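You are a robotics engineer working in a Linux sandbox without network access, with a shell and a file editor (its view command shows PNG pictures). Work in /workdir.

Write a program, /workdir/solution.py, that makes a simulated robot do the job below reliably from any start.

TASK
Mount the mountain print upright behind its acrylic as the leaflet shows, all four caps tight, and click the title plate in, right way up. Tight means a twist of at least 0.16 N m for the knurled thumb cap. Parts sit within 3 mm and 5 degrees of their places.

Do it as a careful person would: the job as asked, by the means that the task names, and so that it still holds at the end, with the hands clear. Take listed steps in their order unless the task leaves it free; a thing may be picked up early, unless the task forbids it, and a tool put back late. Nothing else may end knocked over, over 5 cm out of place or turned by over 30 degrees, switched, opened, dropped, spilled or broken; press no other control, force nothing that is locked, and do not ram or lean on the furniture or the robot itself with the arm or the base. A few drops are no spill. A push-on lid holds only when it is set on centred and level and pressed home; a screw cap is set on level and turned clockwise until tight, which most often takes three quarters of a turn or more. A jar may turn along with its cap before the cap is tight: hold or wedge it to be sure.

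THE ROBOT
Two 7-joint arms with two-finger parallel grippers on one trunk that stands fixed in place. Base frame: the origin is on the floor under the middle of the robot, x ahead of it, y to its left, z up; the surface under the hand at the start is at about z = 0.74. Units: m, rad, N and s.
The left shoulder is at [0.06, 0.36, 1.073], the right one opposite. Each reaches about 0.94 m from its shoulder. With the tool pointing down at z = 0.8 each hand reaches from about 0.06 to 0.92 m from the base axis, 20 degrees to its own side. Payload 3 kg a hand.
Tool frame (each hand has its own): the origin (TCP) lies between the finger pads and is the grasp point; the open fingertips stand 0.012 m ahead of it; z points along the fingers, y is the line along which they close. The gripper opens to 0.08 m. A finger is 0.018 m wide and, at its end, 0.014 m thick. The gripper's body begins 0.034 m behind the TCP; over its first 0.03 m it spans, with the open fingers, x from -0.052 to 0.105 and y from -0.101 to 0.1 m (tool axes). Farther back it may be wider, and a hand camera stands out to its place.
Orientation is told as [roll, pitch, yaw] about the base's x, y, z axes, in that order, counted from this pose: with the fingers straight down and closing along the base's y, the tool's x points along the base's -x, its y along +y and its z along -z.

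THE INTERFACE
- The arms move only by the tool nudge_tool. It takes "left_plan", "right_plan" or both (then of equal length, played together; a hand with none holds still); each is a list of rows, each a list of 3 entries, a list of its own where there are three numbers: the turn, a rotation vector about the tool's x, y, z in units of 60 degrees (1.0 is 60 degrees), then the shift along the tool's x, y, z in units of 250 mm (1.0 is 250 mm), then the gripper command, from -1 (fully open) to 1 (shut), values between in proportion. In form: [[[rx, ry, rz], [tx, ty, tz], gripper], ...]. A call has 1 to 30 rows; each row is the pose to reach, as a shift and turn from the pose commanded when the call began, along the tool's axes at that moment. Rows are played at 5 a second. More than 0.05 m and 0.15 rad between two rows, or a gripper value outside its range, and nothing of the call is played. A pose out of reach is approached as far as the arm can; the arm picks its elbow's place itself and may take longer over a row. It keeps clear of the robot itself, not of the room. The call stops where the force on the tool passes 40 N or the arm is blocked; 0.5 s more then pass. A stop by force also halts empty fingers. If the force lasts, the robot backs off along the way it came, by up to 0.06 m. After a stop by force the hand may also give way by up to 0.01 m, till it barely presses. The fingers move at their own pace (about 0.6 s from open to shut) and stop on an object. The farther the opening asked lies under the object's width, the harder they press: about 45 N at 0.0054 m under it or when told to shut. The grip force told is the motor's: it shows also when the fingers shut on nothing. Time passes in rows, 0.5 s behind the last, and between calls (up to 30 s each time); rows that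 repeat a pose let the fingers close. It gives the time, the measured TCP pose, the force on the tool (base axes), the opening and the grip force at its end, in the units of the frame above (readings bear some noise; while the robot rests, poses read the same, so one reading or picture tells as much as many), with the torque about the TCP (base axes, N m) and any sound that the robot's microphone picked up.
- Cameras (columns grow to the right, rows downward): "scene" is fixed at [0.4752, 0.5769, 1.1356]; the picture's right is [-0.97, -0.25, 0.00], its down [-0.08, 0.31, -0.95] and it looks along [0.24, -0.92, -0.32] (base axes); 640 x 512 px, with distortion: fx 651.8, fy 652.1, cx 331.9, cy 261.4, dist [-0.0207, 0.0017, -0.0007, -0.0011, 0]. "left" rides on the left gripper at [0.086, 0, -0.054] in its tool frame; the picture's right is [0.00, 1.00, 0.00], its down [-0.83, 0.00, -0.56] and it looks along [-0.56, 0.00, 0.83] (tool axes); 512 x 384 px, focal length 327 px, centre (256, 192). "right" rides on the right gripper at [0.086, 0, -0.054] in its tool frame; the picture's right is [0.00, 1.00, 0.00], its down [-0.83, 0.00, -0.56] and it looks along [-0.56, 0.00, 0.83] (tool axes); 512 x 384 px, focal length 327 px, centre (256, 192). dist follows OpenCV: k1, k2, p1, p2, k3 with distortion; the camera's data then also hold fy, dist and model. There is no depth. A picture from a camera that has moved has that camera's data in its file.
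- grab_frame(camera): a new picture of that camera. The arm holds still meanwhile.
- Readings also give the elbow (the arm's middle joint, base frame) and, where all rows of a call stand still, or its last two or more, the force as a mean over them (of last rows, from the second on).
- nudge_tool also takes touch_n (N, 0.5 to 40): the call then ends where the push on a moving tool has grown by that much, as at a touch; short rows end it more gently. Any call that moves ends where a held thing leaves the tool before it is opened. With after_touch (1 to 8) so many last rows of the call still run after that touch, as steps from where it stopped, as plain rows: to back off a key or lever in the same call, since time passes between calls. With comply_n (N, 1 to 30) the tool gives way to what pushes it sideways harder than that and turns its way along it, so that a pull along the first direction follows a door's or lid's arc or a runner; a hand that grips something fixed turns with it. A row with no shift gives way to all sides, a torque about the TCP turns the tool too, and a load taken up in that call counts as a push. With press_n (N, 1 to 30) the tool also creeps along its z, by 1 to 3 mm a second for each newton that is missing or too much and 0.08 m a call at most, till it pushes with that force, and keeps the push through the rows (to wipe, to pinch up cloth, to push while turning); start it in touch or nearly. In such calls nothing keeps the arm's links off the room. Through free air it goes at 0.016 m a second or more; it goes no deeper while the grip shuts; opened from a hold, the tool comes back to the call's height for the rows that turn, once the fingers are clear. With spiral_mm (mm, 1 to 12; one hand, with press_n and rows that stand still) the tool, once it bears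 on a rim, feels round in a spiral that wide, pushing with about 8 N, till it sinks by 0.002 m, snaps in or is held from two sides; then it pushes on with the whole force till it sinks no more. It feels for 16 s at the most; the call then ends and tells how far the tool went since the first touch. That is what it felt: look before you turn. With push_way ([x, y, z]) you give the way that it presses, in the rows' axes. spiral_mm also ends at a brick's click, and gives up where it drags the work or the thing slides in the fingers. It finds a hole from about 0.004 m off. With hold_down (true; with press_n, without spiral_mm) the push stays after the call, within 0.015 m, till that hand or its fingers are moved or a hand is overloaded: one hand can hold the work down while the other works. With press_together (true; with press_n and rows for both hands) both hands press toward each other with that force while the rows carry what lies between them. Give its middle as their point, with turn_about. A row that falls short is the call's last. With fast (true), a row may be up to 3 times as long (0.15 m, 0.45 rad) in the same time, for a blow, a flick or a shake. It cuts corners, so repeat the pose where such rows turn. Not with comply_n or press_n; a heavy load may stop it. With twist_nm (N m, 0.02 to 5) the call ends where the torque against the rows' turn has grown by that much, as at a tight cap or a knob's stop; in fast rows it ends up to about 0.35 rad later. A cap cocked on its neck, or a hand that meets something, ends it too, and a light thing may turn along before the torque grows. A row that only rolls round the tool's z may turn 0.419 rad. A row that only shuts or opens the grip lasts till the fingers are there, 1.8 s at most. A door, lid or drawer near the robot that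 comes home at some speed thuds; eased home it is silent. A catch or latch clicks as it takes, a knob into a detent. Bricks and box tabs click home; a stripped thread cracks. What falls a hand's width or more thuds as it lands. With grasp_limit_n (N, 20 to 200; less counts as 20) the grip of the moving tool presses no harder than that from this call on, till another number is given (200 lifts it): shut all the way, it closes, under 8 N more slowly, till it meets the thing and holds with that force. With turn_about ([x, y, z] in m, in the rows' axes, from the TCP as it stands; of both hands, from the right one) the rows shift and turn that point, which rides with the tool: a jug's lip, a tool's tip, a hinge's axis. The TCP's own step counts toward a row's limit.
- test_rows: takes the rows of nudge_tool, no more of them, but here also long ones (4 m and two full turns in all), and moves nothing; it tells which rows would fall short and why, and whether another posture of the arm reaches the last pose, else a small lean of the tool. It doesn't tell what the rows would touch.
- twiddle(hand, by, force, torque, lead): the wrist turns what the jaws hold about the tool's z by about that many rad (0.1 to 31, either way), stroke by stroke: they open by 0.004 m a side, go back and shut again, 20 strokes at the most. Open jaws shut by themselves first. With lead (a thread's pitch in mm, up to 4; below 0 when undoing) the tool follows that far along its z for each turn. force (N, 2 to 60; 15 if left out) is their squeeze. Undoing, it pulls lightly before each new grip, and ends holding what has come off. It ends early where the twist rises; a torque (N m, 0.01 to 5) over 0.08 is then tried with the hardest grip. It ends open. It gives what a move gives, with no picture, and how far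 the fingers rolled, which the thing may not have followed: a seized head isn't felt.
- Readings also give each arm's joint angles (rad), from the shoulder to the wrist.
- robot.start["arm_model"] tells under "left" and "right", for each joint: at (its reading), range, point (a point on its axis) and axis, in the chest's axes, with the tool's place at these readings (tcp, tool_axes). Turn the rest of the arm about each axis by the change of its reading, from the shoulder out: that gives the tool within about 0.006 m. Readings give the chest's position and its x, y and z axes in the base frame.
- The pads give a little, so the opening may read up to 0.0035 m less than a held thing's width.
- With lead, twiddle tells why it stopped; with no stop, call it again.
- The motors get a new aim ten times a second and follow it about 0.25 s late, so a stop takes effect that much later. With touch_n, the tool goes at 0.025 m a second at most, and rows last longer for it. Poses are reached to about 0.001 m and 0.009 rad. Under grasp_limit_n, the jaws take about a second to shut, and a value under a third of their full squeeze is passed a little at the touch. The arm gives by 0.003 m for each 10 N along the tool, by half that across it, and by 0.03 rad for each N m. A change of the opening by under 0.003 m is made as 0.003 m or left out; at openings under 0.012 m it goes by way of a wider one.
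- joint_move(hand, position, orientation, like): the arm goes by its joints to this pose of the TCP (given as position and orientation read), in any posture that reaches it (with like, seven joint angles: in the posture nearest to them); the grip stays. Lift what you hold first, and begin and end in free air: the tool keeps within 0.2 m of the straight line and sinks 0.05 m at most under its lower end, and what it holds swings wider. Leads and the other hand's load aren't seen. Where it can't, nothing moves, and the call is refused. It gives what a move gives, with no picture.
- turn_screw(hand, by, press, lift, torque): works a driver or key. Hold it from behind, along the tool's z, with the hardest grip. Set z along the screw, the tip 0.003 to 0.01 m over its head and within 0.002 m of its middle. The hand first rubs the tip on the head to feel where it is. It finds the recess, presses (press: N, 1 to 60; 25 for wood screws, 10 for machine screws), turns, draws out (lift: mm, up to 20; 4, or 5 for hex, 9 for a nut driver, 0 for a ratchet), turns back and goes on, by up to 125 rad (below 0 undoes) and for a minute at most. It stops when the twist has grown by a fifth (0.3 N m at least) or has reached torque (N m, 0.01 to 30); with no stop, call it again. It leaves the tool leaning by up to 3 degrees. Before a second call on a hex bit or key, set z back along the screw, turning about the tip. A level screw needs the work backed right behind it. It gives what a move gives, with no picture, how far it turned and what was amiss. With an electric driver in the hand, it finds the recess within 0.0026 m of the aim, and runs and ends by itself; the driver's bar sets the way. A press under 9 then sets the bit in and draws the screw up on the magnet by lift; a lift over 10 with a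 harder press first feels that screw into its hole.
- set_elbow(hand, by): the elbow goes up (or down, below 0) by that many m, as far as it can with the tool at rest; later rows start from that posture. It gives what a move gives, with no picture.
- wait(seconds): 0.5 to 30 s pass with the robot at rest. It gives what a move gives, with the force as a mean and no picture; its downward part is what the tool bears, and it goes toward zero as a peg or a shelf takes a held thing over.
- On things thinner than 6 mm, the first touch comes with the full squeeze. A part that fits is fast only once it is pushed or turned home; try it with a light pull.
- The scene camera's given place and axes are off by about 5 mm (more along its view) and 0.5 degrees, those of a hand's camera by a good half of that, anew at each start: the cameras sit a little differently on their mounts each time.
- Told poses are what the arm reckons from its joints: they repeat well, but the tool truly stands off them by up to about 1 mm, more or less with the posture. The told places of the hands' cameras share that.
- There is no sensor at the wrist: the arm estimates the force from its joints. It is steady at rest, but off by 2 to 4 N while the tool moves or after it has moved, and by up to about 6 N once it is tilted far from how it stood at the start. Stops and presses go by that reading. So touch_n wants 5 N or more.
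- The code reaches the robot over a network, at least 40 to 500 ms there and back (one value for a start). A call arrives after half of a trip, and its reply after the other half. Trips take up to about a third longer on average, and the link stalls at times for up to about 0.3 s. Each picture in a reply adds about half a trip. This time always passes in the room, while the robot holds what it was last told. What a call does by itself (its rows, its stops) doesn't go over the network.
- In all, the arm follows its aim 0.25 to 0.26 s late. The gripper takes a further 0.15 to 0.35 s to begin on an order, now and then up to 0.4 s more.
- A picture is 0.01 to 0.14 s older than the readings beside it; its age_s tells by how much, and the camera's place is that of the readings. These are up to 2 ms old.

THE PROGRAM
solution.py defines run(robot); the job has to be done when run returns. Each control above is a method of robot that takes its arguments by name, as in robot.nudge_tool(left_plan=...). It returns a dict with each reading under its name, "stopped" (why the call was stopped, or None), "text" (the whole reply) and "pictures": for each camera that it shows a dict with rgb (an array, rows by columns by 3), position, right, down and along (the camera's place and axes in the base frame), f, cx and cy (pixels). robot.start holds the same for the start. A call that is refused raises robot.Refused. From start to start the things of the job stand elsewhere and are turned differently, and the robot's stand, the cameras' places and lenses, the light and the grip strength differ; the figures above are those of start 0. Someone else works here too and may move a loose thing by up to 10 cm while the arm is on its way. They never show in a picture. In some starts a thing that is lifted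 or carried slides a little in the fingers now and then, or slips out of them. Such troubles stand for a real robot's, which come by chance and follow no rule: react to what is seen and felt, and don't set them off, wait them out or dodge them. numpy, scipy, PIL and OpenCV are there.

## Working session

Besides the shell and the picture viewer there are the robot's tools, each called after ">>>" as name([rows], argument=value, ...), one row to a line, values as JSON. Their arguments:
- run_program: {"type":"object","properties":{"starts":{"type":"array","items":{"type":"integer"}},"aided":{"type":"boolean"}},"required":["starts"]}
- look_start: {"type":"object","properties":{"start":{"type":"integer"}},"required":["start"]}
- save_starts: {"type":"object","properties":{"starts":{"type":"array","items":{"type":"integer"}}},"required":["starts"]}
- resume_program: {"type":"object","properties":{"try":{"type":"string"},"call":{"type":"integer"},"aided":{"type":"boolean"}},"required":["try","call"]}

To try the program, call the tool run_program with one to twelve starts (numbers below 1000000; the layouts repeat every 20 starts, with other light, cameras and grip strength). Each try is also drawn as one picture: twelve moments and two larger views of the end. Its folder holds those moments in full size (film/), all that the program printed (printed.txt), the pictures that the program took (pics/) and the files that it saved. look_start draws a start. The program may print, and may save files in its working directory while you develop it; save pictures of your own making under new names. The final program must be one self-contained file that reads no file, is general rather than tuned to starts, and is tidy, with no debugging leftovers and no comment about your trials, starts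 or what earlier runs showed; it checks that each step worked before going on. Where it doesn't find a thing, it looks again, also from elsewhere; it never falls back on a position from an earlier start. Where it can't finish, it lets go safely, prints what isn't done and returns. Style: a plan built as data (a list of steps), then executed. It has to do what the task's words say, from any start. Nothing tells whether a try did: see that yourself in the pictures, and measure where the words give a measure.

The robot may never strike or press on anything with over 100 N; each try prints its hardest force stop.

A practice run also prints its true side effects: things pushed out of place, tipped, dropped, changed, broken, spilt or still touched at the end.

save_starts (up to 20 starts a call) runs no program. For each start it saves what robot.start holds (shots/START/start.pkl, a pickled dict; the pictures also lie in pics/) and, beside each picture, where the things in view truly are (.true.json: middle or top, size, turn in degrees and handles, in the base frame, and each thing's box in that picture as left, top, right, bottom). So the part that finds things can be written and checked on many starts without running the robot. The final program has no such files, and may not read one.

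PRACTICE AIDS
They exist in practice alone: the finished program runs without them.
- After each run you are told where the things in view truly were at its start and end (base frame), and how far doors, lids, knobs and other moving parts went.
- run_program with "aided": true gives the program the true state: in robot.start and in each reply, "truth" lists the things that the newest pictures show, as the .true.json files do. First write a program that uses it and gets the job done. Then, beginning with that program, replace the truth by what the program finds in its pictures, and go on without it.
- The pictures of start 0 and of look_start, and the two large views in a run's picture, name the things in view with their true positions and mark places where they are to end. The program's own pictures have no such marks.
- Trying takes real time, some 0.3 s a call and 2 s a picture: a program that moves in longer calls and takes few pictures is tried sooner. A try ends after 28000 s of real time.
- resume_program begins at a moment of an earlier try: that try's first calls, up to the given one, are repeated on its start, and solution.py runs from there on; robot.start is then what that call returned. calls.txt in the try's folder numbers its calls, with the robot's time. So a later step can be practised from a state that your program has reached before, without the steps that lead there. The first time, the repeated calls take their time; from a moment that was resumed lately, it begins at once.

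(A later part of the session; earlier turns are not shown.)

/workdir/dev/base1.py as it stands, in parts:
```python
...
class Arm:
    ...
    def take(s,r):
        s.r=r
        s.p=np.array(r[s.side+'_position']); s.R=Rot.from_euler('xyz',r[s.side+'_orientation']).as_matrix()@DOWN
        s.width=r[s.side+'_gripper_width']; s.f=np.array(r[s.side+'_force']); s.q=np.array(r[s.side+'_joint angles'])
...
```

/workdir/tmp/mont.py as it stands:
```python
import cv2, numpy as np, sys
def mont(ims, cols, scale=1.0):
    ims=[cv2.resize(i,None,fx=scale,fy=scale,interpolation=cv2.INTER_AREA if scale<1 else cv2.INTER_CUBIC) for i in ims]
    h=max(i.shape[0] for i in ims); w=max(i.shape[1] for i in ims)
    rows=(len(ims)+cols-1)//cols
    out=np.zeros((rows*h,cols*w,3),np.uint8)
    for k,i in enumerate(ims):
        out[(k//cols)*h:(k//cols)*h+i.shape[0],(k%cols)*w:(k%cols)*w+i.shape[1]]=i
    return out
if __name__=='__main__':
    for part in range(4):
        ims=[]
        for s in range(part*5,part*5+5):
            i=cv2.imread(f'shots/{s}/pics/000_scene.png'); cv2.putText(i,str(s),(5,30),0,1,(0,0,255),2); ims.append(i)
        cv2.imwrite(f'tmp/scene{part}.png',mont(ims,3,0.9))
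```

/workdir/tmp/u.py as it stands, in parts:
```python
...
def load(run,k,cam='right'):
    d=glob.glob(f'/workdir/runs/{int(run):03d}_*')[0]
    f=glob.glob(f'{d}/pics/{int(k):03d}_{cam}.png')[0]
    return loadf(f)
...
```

View /workdir/tmp/a.png

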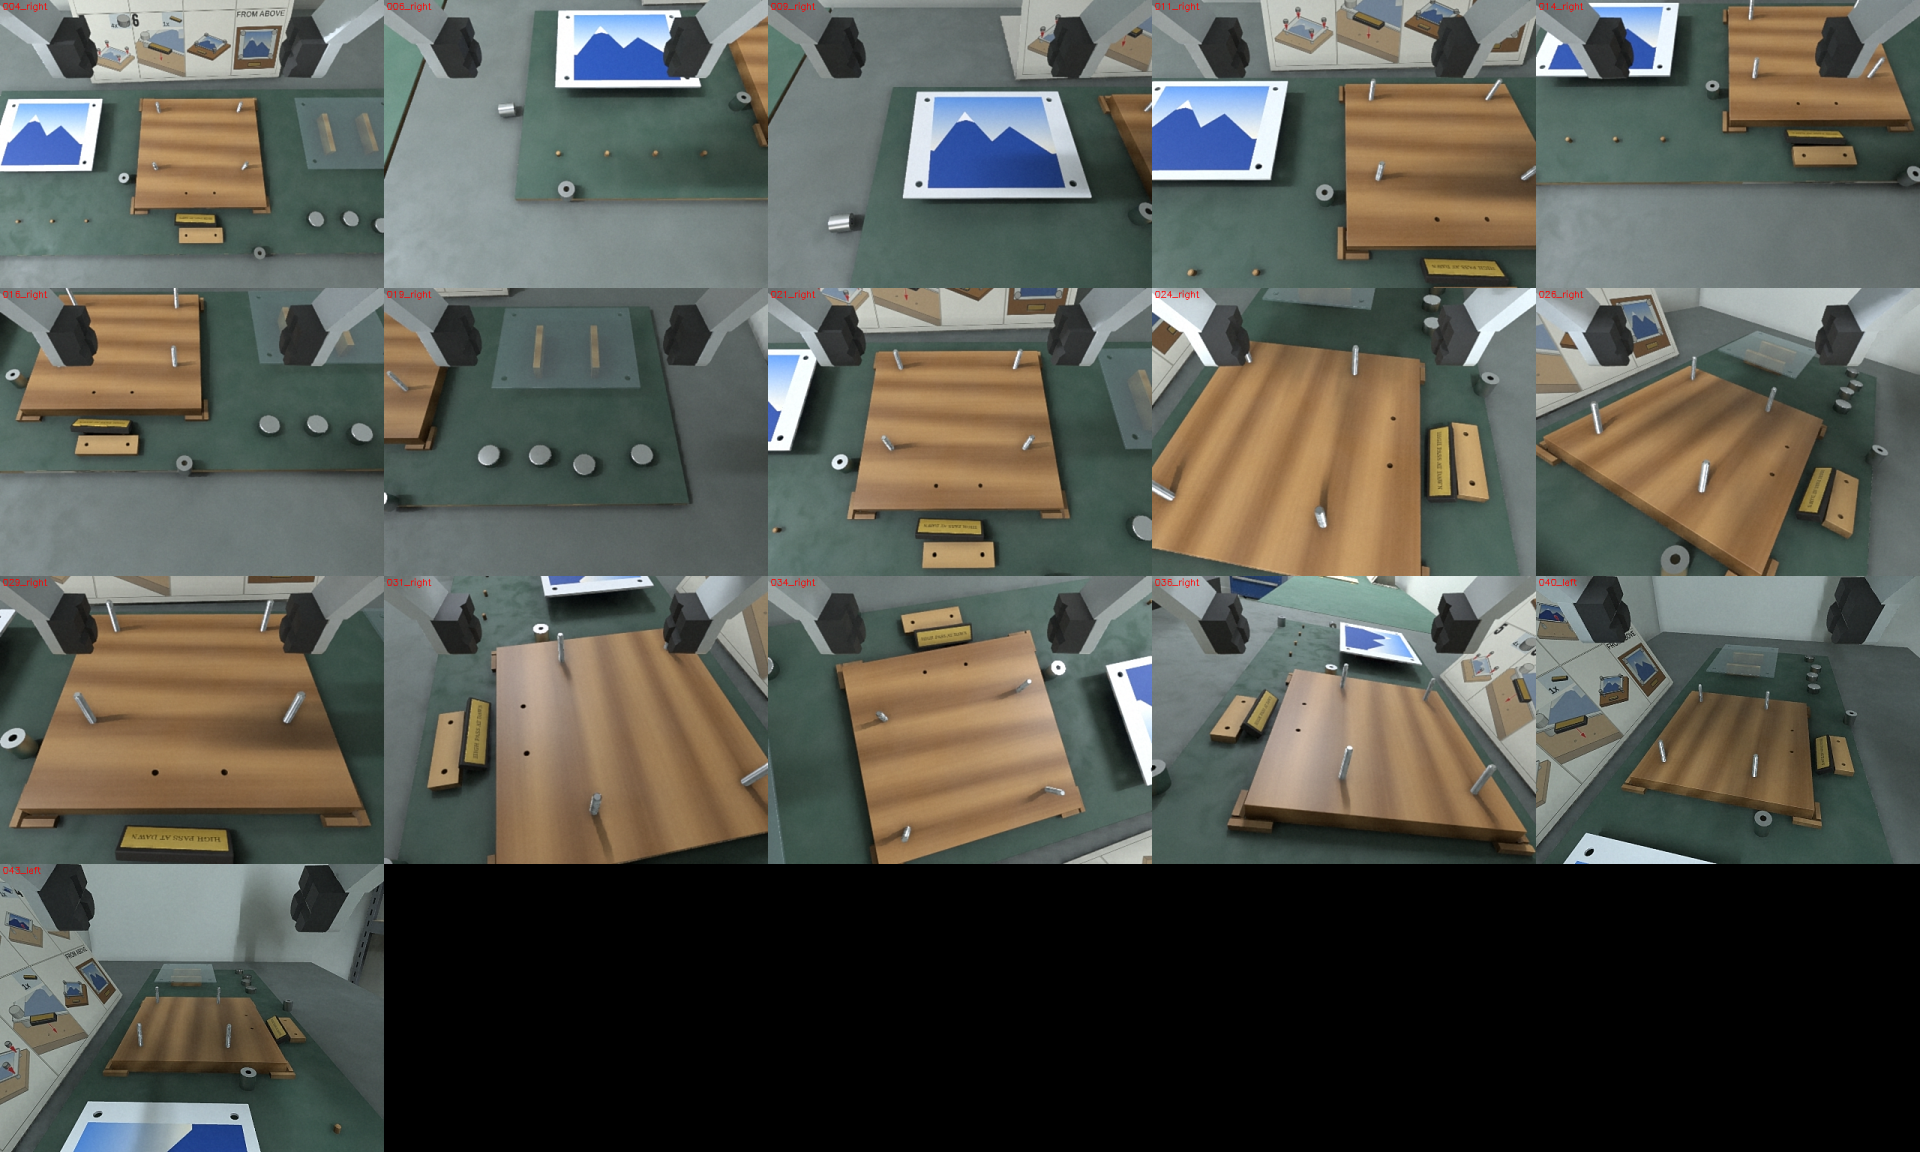

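```bash
cd /workdir && mkdir -p src && cat > src/a_geometry.py <<'E'
"""Assemble the stand-off frame: barrels, print, acrylic, caps, title plate."""
import math

import cv2
import numpy as np
from scipy.spatial.transform import Rotation

# ---------------------------------------------------------------------------
# Sizes of the kit (m). The panel's frame has its origin in the middle of the
# top face, x toward the top of the picture and y to the picture's left.
# ---------------------------------------------------------------------------
PANEL_HALF = (0.110, 0.115)
PANEL_THICK = 0.018
STUDS = ((0.080, 0.080), (0.080, -0.080), (-0.040, 0.080), (-0.040, -0.080))
STUD_RADIUS, STUD_HEIGHT = 0.003, 0.034
TITLE_HOLES = ((-0.085, 0.025), (-0.085, -0.025))
TITLE_HOLE_RADIUS = 0.0025
MAT, TABLE = -PANEL_THICK, -PANEL_THICK - 0.009
BOARD_MIDDLE, BOARD_HALF = (-0.020, 0.0), (0.165, 0.430)
SHEET_HALF, SHEET_THICK = (0.075, 0.095), 0.003
SHEET_HOLE_RADIUS = 0.0038
SHEET_SEAT = (0.020, 0.0)
BARREL_RADIUS, BARREL_HEIGHT, BORE_RADIUS = 0.009, 0.020, 0.0033
CAP_RADIUS, CAP_HEIGHT = 0.0125, 0.013
TITLE_HALF, TITLE_THICK, TITLE_PINS = (0.011, 0.036), 0.008, 0.008
LABEL_HALF = (0.0085, 0.0335)

UP = np.array([0.0, 0.0, 1.0])
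FINGERS_DOWN = np.diag([-1.0, 1.0, -1.0])
FINGER_TIP = 0.012
FULL_OPENING = 0.080
rad = math.radians


class Trouble(Exception):
    """A step cannot be finished."""


def unit(vector):
    vector = np.asarray(vector, float)
    return vector / np.linalg.norm(vector)


def turn(vector):
    """Rotation matrix of a rotation vector."""
    return cv2.Rodrigues(np.asarray(vector, float))[0]


def turn_vector(matrix):
    return Rotation.from_matrix(matrix).as_rotvec()


def about_x(degrees):
    return turn([rad(degrees), 0, 0])


def about_y(degrees):
    return turn([0, rad(degrees), 0])


def about_z(degrees):
    return turn([0, 0, rad(degrees)])


def pose(position=(0, 0, 0), axes=np.eye(3)):
    """4 x 4 transform from a position and a rotation matrix."""
    frame = np.eye(4)
    frame[:3, :3], frame[:3, 3] = axes, position
    return frame


def inverse(frame):
    return pose(-frame[:3, :3].T @ frame[:3, 3], frame[:3, :3].T)


def apply(frame, points):
    return np.asarray(points, float) @ frame[:3, :3].T + frame[:3, 3]


def shifted(frame, shift):
    return pose(frame[:3, 3] + shift, frame[:3, :3])


def varied(frame, change):
    """The frame moved by change[:3] and turned by change[3:], both along its own axes."""
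    return frame @ pose(change[:3], turn(change[3:]))


def distance(one, other):
    return float(np.linalg.norm(one[:3, 3] - other[:3, 3]))


def angle_between(one, other):
    """Degrees between two directions."""
    return math.degrees(math.acos(np.clip(unit(one) @ unit(other), -1, 1)))


def heading(frame):
    """Degrees by which the frame's x axis is turned about the vertical."""
    return math.degrees(math.atan2(frame[1, 0], frame[0, 0]))


def wrapped(degrees):
    return (degrees + 180) % 360 - 180


def swing(start, end):
    """The smallest rotation that takes one direction to another."""
    axis = np.cross(start, end)
    if np.linalg.norm(axis) < 1e-9:
        return np.eye(3)
    return turn(unit(axis) * rad(angle_between(start, end)))


E
cat > src/b_camera.py <<'E'
# ---------------------------------------------------------------------------
# Pictures, and fitting the outlines of known shapes to them
# ---------------------------------------------------------------------------
CAMERA_IN_TOOL = pose([0.086, 0, -0.054],
                      np.array([[0, 1, 0], [-0.8269, 0, -0.5624], [-0.5624, 0, 0.8269]]).T)
LIGHT = (0.33, 0.34, 0.33)
WOOD = (1.0, -1.0, 0.0)
NOT_WOOD = (-0.7, 0.0, 0.7)
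GOLD = (0.5, 0.5, -0.3)
ANY_COLOUR = (0.0, 0.0, 0.0)


class Mount:
    """How a hand camera truly sits, relative to where it is said to sit."""

    def __init__(self):
        self.error = np.eye(4)


class View:
    """One picture of a hand camera."""

    def __init__(self, picture, mount, opening):
        axes = np.array([picture["right"], picture["down"], picture["along"]], float).T
        self.told = pose(picture["position"], Rotation.from_matrix(axes).as_matrix())
        self.mount = mount
        self.focal = picture["f"]
        self.centre = np.array([picture["cx"], picture["cy"]]) - 0.5
        self.rgb = np.asarray(picture["rgb"], np.float32)[:, :, :3]
        self.smooth = cv2.GaussianBlur(self.rgb, (0, 0), 0.7)
        self.free = self._free_of_fingers(opening)

    @property
    def camera(self):
        return self.told @ self.mount.error

    @property
    def tool(self):
        return self.told @ inverse(CAMERA_IN_TOOL)

    def _free_of_fingers(self, opening):
        free = np.zeros(self.rgb.shape[:2], np.uint8)
        free[2:-2, 2:-2] = 1
        to_camera = inverse(CAMERA_IN_TOOL @ self.mount.error)
        sections = ((0.0125, 0, 0.0145), (-0.007, 0, 0.0185), (-0.034, -0.001, 0.028))
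        for side in (-1, 1):
            for pair in (sections[:2], sections[1:]):
                corners = [(x, side * (opening / 2 + y), z) for z, *ys in pair for y in ys for x in (-0.0095, 0.0095)]
                hull = cv2.convexHull(np.rint(self.pixels(apply(to_camera, corners))).astype(np.int32))
                cv2.fillConvexPoly(free, hull, 0)
                cv2.polylines(free, [hull], True, 0, 7)
        return free

    def pixels(self, in_camera):
        depth = np.maximum(in_camera[..., 2:], 1e-3)
        return in_camera[..., :2] / depth * self.focal + self.centre

    def project(self, points):
        return self.pixels(apply(inverse(self.camera), points))

    def on_plane(self, pixel, point, normal=UP):
        """Where the ray through a pixel meets a plane."""
        ray = self.camera[:3, :3] @ np.append((np.asarray(pixel) - self.centre) / self.focal, 1.0)
        eye = self.camera[:3, 3]
        return eye + ray * ((point - eye) @ normal) / (ray @ normal)

    def sample(self, pixels, image=None, method=cv2.INTER_LINEAR):
        """Values of the picture at an array of pixel places with two leading axes."""
        places = np.clip(pixels, -1e4, 1e4).astype(np.float32)
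        return cv2.remap(self.smooth if image is None else image, places[..., 0], places[..., 1], method)

    def shows(self, pixels):
        """Which pixel places are in the picture and not behind a finger."""
        column, row = np.rint(np.clip(pixels, -1, 1e4)).astype(int).reshape(-1, 2).T
        height, width = self.free.shape
        seen = self.free[np.clip(row, 0, height - 1), np.clip(column, 0, width - 1)] > 0
        return seen.reshape(pixels.shape[:-1])

    def flatten(self, frame, xs, ys, image=None):
        """The picture laid onto a grid in the frame's x-y plane, and which cells it shows."""
        grid = np.stack(np.broadcast_arrays(xs[:, None], ys[None, :], 0.0), -1)
        pixels = self.project(apply(frame, grid))
        return self.sample(pixels, image), self.shows(pixels)


def edge_points(points, outward, colour, along):
    """Rows of an outline: point, outward direction, edge direction, colour mix that is higher inside."""
    points = np.asarray(points, float)
    return np.hstack([points] + [np.broadcast_to(np.asarray(v, float), points.shape) for v in (outward, along, colour)])


def segment(start, end, outward, colour, count):
    start, end = np.asarray(start, float), np.asarray(end, float)
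    return edge_points(np.linspace(start, end, count), outward, colour, unit(end - start))


def ring(middle, radius, colour, count):
    """A level circle."""
    angles = np.linspace(0, 2 * math.pi, count, endpoint=False)
    outward = np.c_[np.cos(angles), np.sin(angles), np.zeros(count)]
    return edge_points(np.asarray(middle) + radius * outward, outward, colour, np.cross(UP, outward))


def rectangle(half, height, colour, spacing, trim=0.0):
    """The four sides of a level rectangle, without the last `trim` at the corners."""
    sides = []
    for axis in (0, 1):
        for sign in (-1, 1):
            outward, along = np.eye(3)[axis] * sign, np.eye(3)[1 - axis]
            middle, reach = outward * half[axis] + UP * height, half[1 - axis] - trim
            count = int(2 * reach / spacing) + 2
            sides.append(segment(middle - along * reach, middle + along * reach, outward, colour, count))
    return np.vstack(sides)


def flanks(middle, radius, low, high, eye, colour, count):
    """The two straight silhouette lines of an upright cylinder."""
    toward = np.append(eye[:2] - middle, 0.0)
    across = np.cross(UP, unit(toward))
    lean = min(radius / np.linalg.norm(toward), 0.99)
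    lines = []
    for sign in (-1, 1):
        outward = sign * across * math.sqrt(1 - lean ** 2) + unit(toward) * lean
        foot = np.append(middle, 0.0) + outward * radius
        lines.append(segment(foot + UP * low, foot + UP * high, outward, colour, count))
    return np.vstack(lines)


def facing(outline, eye):
    """How squarely the wall under each outline point faces the eye (below 0: turned away)."""
    sight = eye - outline[:, :3]
    return np.sum(sight * outline[:, 3:6], axis=1) / np.linalg.norm(sight, axis=1)


def behind(points, eye, frame, half):
    """Which points are hidden from the eye by a flat rectangle in the frame's x-y plane."""
    points, eye = apply(inverse(frame), points), apply(inverse(frame), eye)
    crosses = points[:, 2] * eye[2] < 0
    share = points[:, 2:] / np.where(crosses, points[:, 2] - eye[2], 1.0)[:, None]
    return crosses & np.all(np.abs(points + (eye - points) * share)[:, :2] < half, axis=1)


def edge_normals(view, to_camera, outline):
    """Pixel places of outline points, and the outward normals there."""
    pixels = view.pixels(apply(to_camera, outline[:, :3]))
    along = view.pixels(apply(to_camera, outline[:, :3] + 1e-4 * outline[:, 6:9])) - pixels
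    outward = view.pixels(apply(to_camera, outline[:, :3] + 1e-4 * outline[:, 3:6])) - pixels
    normals = np.c_[-along[:, 1], along[:, 0]] / (np.linalg.norm(along, axis=1, keepdims=True) + 1e-12)
    return pixels, normals * np.where(np.sum(normals * outward, axis=1) < 0, -1, 1)[:, None]


def edge_steps(view, pixels, normals, colours, offsets):
    """Strength of the expected colour step at several offsets along each normal."""
    places = pixels[:, None] + normals[:, None] * offsets[None, :, None]
    half_step = 0.5 * normals[:, None]
    step = view.sample(places - half_step, method=cv2.INTER_CUBIC) - view.sample(places + half_step, method=cv2.INTER_CUBIC)
    signed = np.einsum("nkc,nc->nk", step, colours)
    unsigned = np.linalg.norm(step, axis=2) / math.sqrt(3)
    return np.where(np.any(colours != 0, axis=1)[:, None], signed, unsigned) * view.shows(places)


class Match:
    """Edges found in one view near an outline that is laid into it."""

    def __init__(self, view, to_camera, outline, reach, least=2.0):
        self.view = view
        pixels, normals = edge_normals(view, to_camera, outline)
        seen = view.shows(pixels) & (apply(to_camera, outline[:, :3])[:, 2] > 0.02)
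        self.expected = int(seen.sum())
        self.points, self.normals, self.found = np.zeros((0, 3)), np.zeros((0, 2)), np.zeros((0, 2))
        self.weights = np.zeros(0)
        if not self.expected:
            return
        outline, pixels, normals = outline[seen], pixels[seen], normals[seen]
        offsets = np.arange(-reach - 0.5, reach + 0.51, 0.5)
        steps = edge_steps(view, pixels, normals, outline[:, 9:], offsets)
        before, here, after = steps[:, :-2], steps[:, 1:-1], steps[:, 2:]
        peaks = np.where((here >= before) & (here > after) & (here > least), here, 0.0)
        best = np.argmax(np.sqrt(peaks) * np.exp(-0.5 * (offsets[1:-1] / reach) ** 2), axis=1)
        pick = np.arange(len(best)), best
        bend = np.minimum(before[pick] - 2 * here[pick] + after[pick], -1e-6)
        offset = offsets[1:-1][best] + 0.25 * (before[pick] - after[pick]) / bend
        good = peaks[pick] > 0
        self.points, self.normals = outline[good, :3], normals[good]
        self.found = (pixels + normals * offset[:, None])[good]
        self.weights = np.minimum(1.0, peaks[pick][good] / (4 * least))

    def misses(self, to_camera):
        """Pixels by which the outline is off the found edges."""
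        return np.sum((self.view.pixels(apply(to_camera, self.points)) - self.found) * self.normals, axis=1)


def solve(views, placed, spread, outline_of, reaches, least=2.0):
    """Adjust parameters, each with a prior spread, until an outline lies on the edges of all views.

    placed(parameters, index) gives the shape's frame in that view's camera frame.
    Returns the parameters and, per view, the share of the outline that lies on an edge.
    """
    spread = np.asarray(spread, float)
    values, free = np.zeros(len(spread)), np.flatnonzero(spread)

    def misses(trial):
        return np.concatenate([match.misses(placed(trial, i)) for i, match in enumerate(matches)])

    for reach in reaches:
        frames = [placed(values, i) for i in range(len(views))]
        matches = [Match(view, frame, outline_of(inverse(frame)[:3, 3]), reach, least) for view, frame in zip(views, frames)]
        trust = np.concatenate([match.weights for match in matches])
        error = misses(values)
        slope = np.array([(misses(values + 1e-6 * np.eye(len(values))[k]) - error) / 1e-6 for k in free]).T
        slope = slope.reshape(len(error), len(free))
        change = np.zeros(len(free))
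        for scale in (reach, reach / 2, reach / 4, reach / 5, reach / 5):
            weight = trust / (1 + ((error + slope @ change) / scale) ** 2) ** 2 / 0.5 ** 2
            normal = slope.T @ (slope * weight[:, None]) + np.diag(spread[free] ** -2.0)
            change = -np.linalg.solve(normal, slope.T @ (weight * error) + values[free] / spread[free] ** 2)
        values[free] += change
    shares = [np.sum(match.weights * (np.abs(match.misses(placed(values, i))) < 0.8)) / max(match.expected, 8)
              for i, match in enumerate(matches)]
    return values, shares


def fit(views, frame, spread, outline_of, reaches=(6, 3, 2, 2), least=2.0):
    """Refine a shape's frame; spread tells how far it may shift and turn along its own axes."""
    to_cameras = [inverse(view.camera) for view in views]
    change, shares = solve(views, lambda values, i: to_cameras[i] @ varied(frame, values), spread, outline_of, reaches, least)
    return varied(frame, change), float(np.mean(shares))


E
cat > tmp/d.py <<'E'
import sys,glob,json,os,numpy as np,cv2,types
from mont import mont
np.set_printoptions(precision=4,suppress=True,linewidth=200)
def build(parts=None):
    fs=sorted(glob.glob('/workdir/src/*.py'))
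    src=''.join(open(f).read() for f in fs)
    open('/workdir/tmp/built.py','w').write(src)
    m=types.ModuleType('S'); exec(compile(src,'/workdir/tmp/built.py','exec'),m.__dict__); return m
S=build()
def pic(f):
    j=json.load(open(f[:-4]+'.json')); j['rgb']=cv2.imread(f)[:,:,::-1].copy(); return j
def pics(run,start,cam='right'):
    fs=sorted(glob.glob(f'/workdir/runs/{run:03d}_start{start}/pics/*_{cam}.png'),key=lambda f:int(os.path.basename(f).split('_')[0]))
    return [pic(f) for f in fs]
def things(s):
    seen={}
    for c in ['scene','left','right']:
        for t in json.load(open(f'/workdir/shots/{s%20}/pics/000_{c}.true.json'))['things']: seen[(t['name'],tuple(t['centre']))]=t
    return list(seen.values())
def origin(s):
    ac=[t for t in things(s) if t['name'].startswith('acry')][0]['centre']
    return np.array([ac[0]-0.05,ac[1]+0.29,0])
def draw(v,items,sc=2,box=None):
    im=cv2.resize(np.clip(v.rgb[:,:,::-1],0,255).astype(np.uint8),None,fx=sc,fy=sc,interpolation=cv2.INTER_CUBIC)
    allp=[]
    for frame,fn in items:
        ol=fn(S.apply(S.inverse(frame),v.camera[:3,3])); px=v.project(S.apply(frame,ol[:,:3])); allp.append(px)
        for p,ok in zip(px,v.shows(px)):
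            if ok: cv2.circle(im,tuple(np.rint((p+0.5)*sc-0.5).astype(int)),1,(0,0,255),-1)
    if box:
        c=np.clip(np.vstack(allp).mean(0),box,[512-box,384-box]).astype(int)
        im=im[(c[1]-box)*sc:(c[1]+box)*sc,(c[0]-box)*sc:(c[0]+box)*sc]
    return im
E
cat > tmp/t.py <<'E'
from d import *
S_=S
def model(eye,g=None):
    top=S.rectangle(S.PANEL_HALF,0,S.WOOD,0.006,0.03)
    parts=[top[S.facing(top,eye)<-0.03]]
    parts+=[S.ring((*h,0),S.TITLE_HOLE_RADIUS,-np.array(S.LIGHT),12) for h in S.TITLE_HOLES]
    parts+=[S.flanks(np.array(s),S.STUD_RADIUS*0.95,0.005,0.029,eye,S.NOT_WOOD,6) for s in S.STUDS]
    return np.vstack(parts)
for s in [0,4,8,10,13,16,17,18]:
    m=S.Mount(); V=[S.View(p,m,0.08) for p in pics(10,s)]
    V=V[8:]
    if s==0: V=V[:-1]
    P=S.pose(origin(s)+[0.02,0,0.767])
    # per view PnP
    F=[]
    for v in V:
        f,q=S.fit([v],P,[0.005]*3+[0.02]*3,model,(12,6,3,2,2)); F.append((S.inverse(v.camera)@f,q))
    from scipy.optimize import least_squares
    def res(x):
        E=S.varied(np.eye(4),x[:6]); Q=S.varied(P,np.r_[x[6:9],0,0,x[9]]); r=[]
        for v,(c,q) in zip(V,F):
            D=S.inverse(Q)@v.told@E@c
            r+=list(D[:3,3]*1000)+list(S.turn_vector(D[:3,:3])*200)
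        return np.array(r)
    o=least_squares(res,np.zeros(10),x_scale=1e-3)
    r=res(o.x).reshape(-1,6)
    print(s,'mount',o.x[:6]*1000,'panel',o.x[6:]*1000,'q',np.round([q for c,q in F],2)); print('   rms',np.sqrt((r**2).mean(0)).round(2))
    if s==10: print(r.round(2))
E
python3 tmp/t.py
```

```text
0 mount [ 0.8865 -2.0004  3.6402  5.4196 -0.3777  9.3297] panel [-0.5544  0.7293 -2.3089 -2.6719] q [0.99 0.92 0.87 0.91 0.96 0.99]
   rms [0.05 0.09 0.24 0.26 0.47 0.08]
4 mount [-0.2794  0.3973 -2.7938  0.0154 -1.26    1.9638] panel [ 0.3992  0.5342 -1.2546  2.2487] q [0.98 0.9  0.88 0.91 0.96 0.93 0.87]
   rms [0.07 0.18 0.25 0.14 0.21 0.1 ]
8 mount [-1.6309  0.4472  0.695   0.9296  6.5353 -2.8977] panel [ 0.5044  0.2778 -1.6005  1.6321] q [0.98 0.9  0.89 0.94 0.96 0.99 0.88]
   rms [0.08 0.06 0.15 0.15 0.14 0.11]
10 mount [-1.348   1.6577 -1.5679  2.8657 -2.3501  2.8243] panel [ 0.7729  0.1415 -1.2321  2.3646] q [0.98 0.91 0.89 0.9  0.91 0.97 0.86]
   rms [0.09 0.18 0.34 0.25 0.31 0.22]
[[ 0.02  0.2   0.27 -0.57  0.05 -0.25]
 [-0.11 -0.27 -0.58  0.05 -0.67  0.32]
 [-0.06  0.13 -0.3   0.22  0.03 -0.19]
 [ 0.08 -0.15 -0.23  0.19 -0.38 -0.16]
 [ 0.06  0.23  0.19  0.05  0.02  0.27]
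 [ 0.12 -0.06  0.44  0.12 -0.24 -0.11]
 [-0.11 -0.08  0.2   0.08 -0.19  0.12]]
13 mount [-1.4314 -0.5202 -7.906   1.3723 -0.2298  1.006 ] panel [ 0.9297 -0.4043 -1.3539  0.1962] q [0.99 0.94 0.87 0.93 0.96 0.96 0.88]
   rms [0.1  0.08 0.33 0.15 0.14 0.11]
16 mount [-2.0897 -0.7289  4.3754  2.8335 -6.1188 -3.185 ] panel [ 0.1571  0.6466 -1.5566  0.921 ] q [0.99 0.96 0.89 0.9  0.9  0.98 0.86]
   rms [0.1  0.11 0.17 0.25 0.22 0.12]
17 mount [ 4.707  -0.6378  4.9642  1.6279 -0.2154  3.7264] panel [-0.052  -0.6217 -0.938  -0.9074] q [0.97 0.92 0.88 0.91 0.92 0.96 0.85]
   rms [0.14 0.1  0.29 0.28 0.35 0.13]
18 mount [-3.874   0.8911  2.0034 -1.2525  1.0245  0.8239] panel [ 0.213   2.0066 -1.4219  2.8262] q [0.98 0.97 0.9  0.92 0.93 0.99 0.88]
   rms [0.08 0.16 0.44 0.35 0.17 0.07]
```

```bash
cd /workdir && ls && cat src/a_geometry.py && cat src/b_camera.py
```

```text
dev
pics
runs
shots
solution.py
src
start0
tmp
"""Assemble the stand-off frame: barrels, print, acrylic, caps, title plate."""
import math

import cv2
import numpy as np
from scipy.spatial.transform import Rotation

# ---------------------------------------------------------------------------
# Sizes of the kit (m). The panel's frame has its origin in the middle of the
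# top face, x toward the top of the picture and y to the picture's left.
# ---------------------------------------------------------------------------
PANEL_HALF = (0.110, 0.115)
PANEL_THICK = 0.018
STUDS = ((0.080, 0.080), (0.080, -0.080), (-0.040, 0.080), (-0.040, -0.080))
STUD_RADIUS, STUD_HEIGHT = 0.003, 0.034
TITLE_HOLES = ((-0.085, 0.025), (-0.085, -0.025))
TITLE_HOLE_RADIUS = 0.0025
MAT, TABLE = -PANEL_THICK, -PANEL_THICK - 0.009
BOARD_MIDDLE, BOARD_HALF = (-0.020, 0.0), (0.165, 0.430)
SHEET_HALF, SHEET_THICK = (0.075, 0.095), 0.003
SHEET_HOLE_RADIUS = 0.0038
SHEET_SEAT = (0.020, 0.0)
BARREL_RADIUS, BARREL_HEIGHT, BORE_RADIUS = 0.009, 0.020, 0.0033
CAP_RADIUS, CAP_HEIGHT = 0.0125, 0.013
TITLE_HALF, TITLE_THICK, TITLE_PINS = (0.011, 0.036), 0.008, 0.008
LABEL_HALF = (0.0085, 0.0335)

UP = np.array([0.0, 0.0, 1.0])
FINGERS_DOWN = np.diag([-1.0, 1.0, -1.0])
FINGER_TIP = 0.012
FULL_OPENING = 0.080
rad = math.radians


class Trouble(Exception):
    """A step cannot be finished."""


def unit(vector):
    vector = np.asarray(vector, float)
    return vector / np.linalg.norm(vector)


def turn(vector):
    """Rotation matrix of a rotation vector."""
    return cv2.Rodrigues(np.asarray(vector, float))[0]


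def turn_vector(matrix):
    return Rotation.from_matrix(matrix).as_rotvec()


def about_x(degrees):
    return turn([rad(degrees), 0, 0])


def about_y(degrees):
    return turn([0, rad(degrees), 0])


def about_z(degrees):
    return turn([0, 0, rad(degrees)])


def pose(position=(0, 0, 0), axes=np.eye(3)):
    """4 x 4 transform from a position and a rotation matrix."""
    frame = np.eye(4)
    frame[:3, :3], frame[:3, 3] = axes, position
    return frame


def inverse(frame):
    return pose(-frame[:3, :3].T @ frame[:3, 3], frame[:3, :3].T)


def apply(frame, points):
    return np.asarray(points, float) @ frame[:3, :3].T + frame[:3, 3]


def shifted(frame, shift):
    return pose(frame[:3, 3] + shift, frame[:3, :3])


def varied(frame, change):
    """The frame moved by change[:3] and turned by change[3:], both along its own axes."""
    return frame @ pose(change[:3], turn(change[3:]))


def distance(one, other):
    return float(np.linalg.norm(one[:3, 3] - other[:3, 3]))


def angle_between(one, other):
    """Degrees between two directions."""
    return math.degrees(math.acos(np.clip(unit(one) @ unit(other), -1, 1)))


def heading(frame):
    """Degrees by which the frame's x axis is turned about the vertical."""
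    return math.degrees(math.atan2(frame[1, 0], frame[0, 0]))


def wrapped(degrees):
    return (degrees + 180) % 360 - 180


def swing(start, end):
    """The smallest rotation that takes one direction to another."""
    axis = np.cross(start, end)
    if np.linalg.norm(axis) < 1e-9:
        return np.eye(3)
    return turn(unit(axis) * rad(angle_between(start, end)))


# ---------------------------------------------------------------------------
# Pictures, and fitting the outlines of known shapes to them
# ---------------------------------------------------------------------------
CAMERA_IN_TOOL = pose([0.086, 0, -0.054],
                      np.array([[0, 1, 0], [-0.8269, 0, -0.5624], [-0.5624, 0, 0.8269]]).T)
LIGHT = (0.33, 0.34, 0.33)
WOOD = (1.0, -1.0, 0.0)
NOT_WOOD = (-0.7, 0.0, 0.7)
GOLD = (0.5, 0.5, -0.3)
ANY_COLOUR = (0.0, 0.0, 0.0)


class Mount:
    """How a hand camera truly sits, relative to where it is said to sit."""

    def __init__(self):
        self.error = np.eye(4)


class View:
    """One picture of a hand camera."""

    def __init__(self, picture, mount, opening):
        axes = np.array([picture["right"], picture["down"], picture["along"]], float).T
        self.told = pose(picture["position"], Rotation.from_matrix(axes).as_matrix())
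        self.mount = mount
        self.focal = picture["f"]
        self.centre = np.array([picture["cx"], picture["cy"]]) - 0.5
        self.rgb = np.asarray(picture["rgb"], np.float32)[:, :, :3]
        self.smooth = cv2.GaussianBlur(self.rgb, (0, 0), 0.7)
        self.free = self._free_of_fingers(opening)

    @property
    def camera(self):
        return self.told @ self.mount.error

    @property
    def tool(self):
        return self.told @ inverse(CAMERA_IN_TOOL)

    def _free_of_fingers(self, opening):
        free = np.zeros(self.rgb.shape[:2], np.uint8)
        free[2:-2, 2:-2] = 1
        to_camera = inverse(CAMERA_IN_TOOL @ self.mount.error)
        sections = ((0.0125, 0, 0.0145), (-0.007, 0, 0.0185), (-0.034, -0.001, 0.028))
        for side in (-1, 1):
            for pair in (sections[:2], sections[1:]):
                corners = [(x, side * (opening / 2 + y), z) for z, *ys in pair for y in ys for x in (-0.0095, 0.0095)]
                hull = cv2.convexHull(np.rint(self.pixels(apply(to_camera, corners))).astype(np.int32))
                cv2.fillConvexPoly(free, hull, 0)
                cv2.polylines(free, [hull], True, 0, 7)
        return free

    def pixels(self, in_camera):
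        depth = np.maximum(in_camera[..., 2:], 1e-3)
        return in_camera[..., :2] / depth * self.focal + self.centre

    def project(self, points):
        return self.pixels(apply(inverse(self.camera), points))

    def on_plane(self, pixel, point, normal=UP):
        """Where the ray through a pixel meets a plane."""
        ray = self.camera[:3, :3] @ np.append((np.asarray(pixel) - self.centre) / self.focal, 1.0)
        eye = self.camera[:3, 3]
        return eye + ray * ((point - eye) @ normal) / (ray @ normal)

    def sample(self, pixels, image=None, method=cv2.INTER_LINEAR):
        """Values of the picture at an array of pixel places with two leading axes."""
        places = np.clip(pixels, -1e4, 1e4).astype(np.float32)
        return cv2.remap(self.smooth if image is None else image, places[..., 0], places[..., 1], method)

    def shows(self, pixels):
        """Which pixel places are in the picture and not behind a finger."""
        column, row = np.rint(np.clip(pixels, -1, 1e4)).astype(int).reshape(-1, 2).T
        height, width = self.free.shape
        seen = self.free[np.clip(row, 0, height - 1), np.clip(column, 0, width - 1)] > 0
        return seen.reshape(pixels.shape[:-1])

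    def flatten(self, frame, xs, ys, image=None):
        """The picture laid onto a grid in the frame's x-y plane, and which cells it shows."""
        grid = np.stack(np.broadcast_arrays(xs[:, None], ys[None, :], 0.0), -1)
        pixels = self.project(apply(frame, grid))
        return self.sample(pixels, image), self.shows(pixels)


def edge_points(points, outward, colour, along):
    """Rows of an outline: point, outward direction, edge direction, colour mix that is higher inside."""
    points = np.asarray(points, float)
    return np.hstack([points] + [np.broadcast_to(np.asarray(v, float), points.shape) for v in (outward, along, colour)])


def segment(start, end, outward, colour, count):
    start, end = np.asarray(start, float), np.asarray(end, float)
    return edge_points(np.linspace(start, end, count), outward, colour, unit(end - start))


def ring(middle, radius, colour, count):
    """A level circle."""
    angles = np.linspace(0, 2 * math.pi, count, endpoint=False)
    outward = np.c_[np.cos(angles), np.sin(angles), np.zeros(count)]
    return edge_points(np.asarray(middle) + radius * outward, outward, colour, np.cross(UP, outward))


def rectangle(half, height, colour, spacing, trim=0.0):
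    """The four sides of a level rectangle, without the last `trim` at the corners."""
    sides = []
    for axis in (0, 1):
        for sign in (-1, 1):
            outward, along = np.eye(3)[axis] * sign, np.eye(3)[1 - axis]
            middle, reach = outward * half[axis] + UP * height, half[1 - axis] - trim
            count = int(2 * reach / spacing) + 2
            sides.append(segment(middle - along * reach, middle + along * reach, outward, colour, count))
    return np.vstack(sides)


def flanks(middle, radius, low, high, eye, colour, count):
    """The two straight silhouette lines of an upright cylinder."""
    toward = np.append(eye[:2] - middle, 0.0)
    across = np.cross(UP, unit(toward))
    lean = min(radius / np.linalg.norm(toward), 0.99)
    lines = []
    for sign in (-1, 1):
        outward = sign * across * math.sqrt(1 - lean ** 2) + unit(toward) * lean
        foot = np.append(middle, 0.0) + outward * radius
        lines.append(segment(foot + UP * low, foot + UP * high, outward, colour, count))
    return np.vstack(lines)


def facing(outline, eye):
    """How squarely the wall under each outline point faces the eye (below 0: turned away)."""
    sight = eye - outline[:, :3]
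    return np.sum(sight * outline[:, 3:6], axis=1) / np.linalg.norm(sight, axis=1)


def behind(points, eye, frame, half):
    """Which points are hidden from the eye by a flat rectangle in the frame's x-y plane."""
    points, eye = apply(inverse(frame), points), apply(inverse(frame), eye)
    crosses = points[:, 2] * eye[2] < 0
    share = points[:, 2:] / np.where(crosses, points[:, 2] - eye[2], 1.0)[:, None]
    return crosses & np.all(np.abs(points + (eye - points) * share)[:, :2] < half, axis=1)


def edge_normals(view, to_camera, outline):
    """Pixel places of outline points, and the outward normals there."""
    pixels = view.pixels(apply(to_camera, outline[:, :3]))
    along = view.pixels(apply(to_camera, outline[:, :3] + 1e-4 * outline[:, 6:9])) - pixels
    outward = view.pixels(apply(to_camera, outline[:, :3] + 1e-4 * outline[:, 3:6])) - pixels
    normals = np.c_[-along[:, 1], along[:, 0]] / (np.linalg.norm(along, axis=1, keepdims=True) + 1e-12)
    return pixels, normals * np.where(np.sum(normals * outward, axis=1) < 0, -1, 1)[:, None]


def edge_steps(view, pixels, normals, colours, offsets):
    """Strength of the expected colour step at several offsets along each normal."""
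    places = pixels[:, None] + normals[:, None] * offsets[None, :, None]
    half_step = 0.5 * normals[:, None]
    step = view.sample(places - half_step, method=cv2.INTER_CUBIC) - view.sample(places + half_step, method=cv2.INTER_CUBIC)
    signed = np.einsum("nkc,nc->nk", step, colours)
    unsigned = np.linalg.norm(step, axis=2) / math.sqrt(3)
    return np.where(np.any(colours != 0, axis=1)[:, None], signed, unsigned) * view.shows(places)


class Match:
    """Edges found in one view near an outline that is laid into it."""

    def __init__(self, view, to_camera, outline, reach, least=2.0):
        self.view = view
        pixels, normals = edge_normals(view, to_camera, outline)
        seen = view.shows(pixels) & (apply(to_camera, outline[:, :3])[:, 2] > 0.02)
        self.expected = int(seen.sum())
        self.points, self.normals, self.found = np.zeros((0, 3)), np.zeros((0, 2)), np.zeros((0, 2))
        self.weights = np.zeros(0)
        if not self.expected:
            return
        outline, pixels, normals = outline[seen], pixels[seen], normals[seen]
        offsets = np.arange(-reach - 0.5, reach + 0.51, 0.5)
        steps = edge_steps(view, pixels, normals, outline[:, 9:], offsets)
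        before, here, after = steps[:, :-2], steps[:, 1:-1], steps[:, 2:]
        peaks = np.where((here >= before) & (here > after) & (here > least), here, 0.0)
        best = np.argmax(np.sqrt(peaks) * np.exp(-0.5 * (offsets[1:-1] / reach) ** 2), axis=1)
        pick = np.arange(len(best)), best
        bend = np.minimum(before[pick] - 2 * here[pick] + after[pick], -1e-6)
        offset = offsets[1:-1][best] + 0.25 * (before[pick] - after[pick]) / bend
        good = peaks[pick] > 0
        self.points, self.normals = outline[good, :3], normals[good]
        self.found = (pixels + normals * offset[:, None])[good]
        self.weights = np.minimum(1.0, peaks[pick][good] / (4 * least))

    def misses(self, to_camera):
        """Pixels by which the outline is off the found edges."""
        return np.sum((self.view.pixels(apply(to_camera, self.points)) - self.found) * self.normals, axis=1)


def solve(views, placed, spread, outline_of, reaches, least=2.0):
    """Adjust parameters, each with a prior spread, until an outline lies on the edges of all views.

    placed(parameters, index) gives the shape's frame in that view's camera frame.
    Returns the parameters and, per view, the share of the outline that lies on an edge.
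    """
    spread = np.asarray(spread, float)
    values, free = np.zeros(len(spread)), np.flatnonzero(spread)

    def misses(trial):
        return np.concatenate([match.misses(placed(trial, i)) for i, match in enumerate(matches)])

    for reach in reaches:
        frames = [placed(values, i) for i in range(len(views))]
        matches = [Match(view, frame, outline_of(inverse(frame)[:3, 3]), reach, least) for view, frame in zip(views, frames)]
        trust = np.concatenate([match.weights for match in matches])
        error = misses(values)
        slope = np.array([(misses(values + 1e-6 * np.eye(len(values))[k]) - error) / 1e-6 for k in free]).T
        slope = slope.reshape(len(error), len(free))
        change = np.zeros(len(free))
        for scale in (reach, reach / 2, reach / 4, reach / 5, reach / 5):
            weight = trust / (1 + ((error + slope @ change) / scale) ** 2) ** 2 / 0.5 ** 2
            normal = slope.T @ (slope * weight[:, None]) + np.diag(spread[free] ** -2.0)
            change = -np.linalg.solve(normal, slope.T @ (weight * error) + values[free] / spread[free] ** 2)
        values[free] += change
    shares = [np.sum(match.weights * (np.abs(match.misses(placed(values, i))) < 0.8)) / max(match.expected, 8)
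              for i, match in enumerate(matches)]
    return values, shares


def fit(views, frame, spread, outline_of, reaches=(6, 3, 2, 2), least=2.0):
    """Refine a shape's frame; spread tells how far it may shift and turn along its own axes."""
    to_cameras = [inverse(view.camera) for view in views]
    change, shares = solve(views, lambda values, i: to_cameras[i] @ varied(frame, values), spread, outline_of, reaches, least)
    return varied(frame, change), float(np.mean(shares))
```

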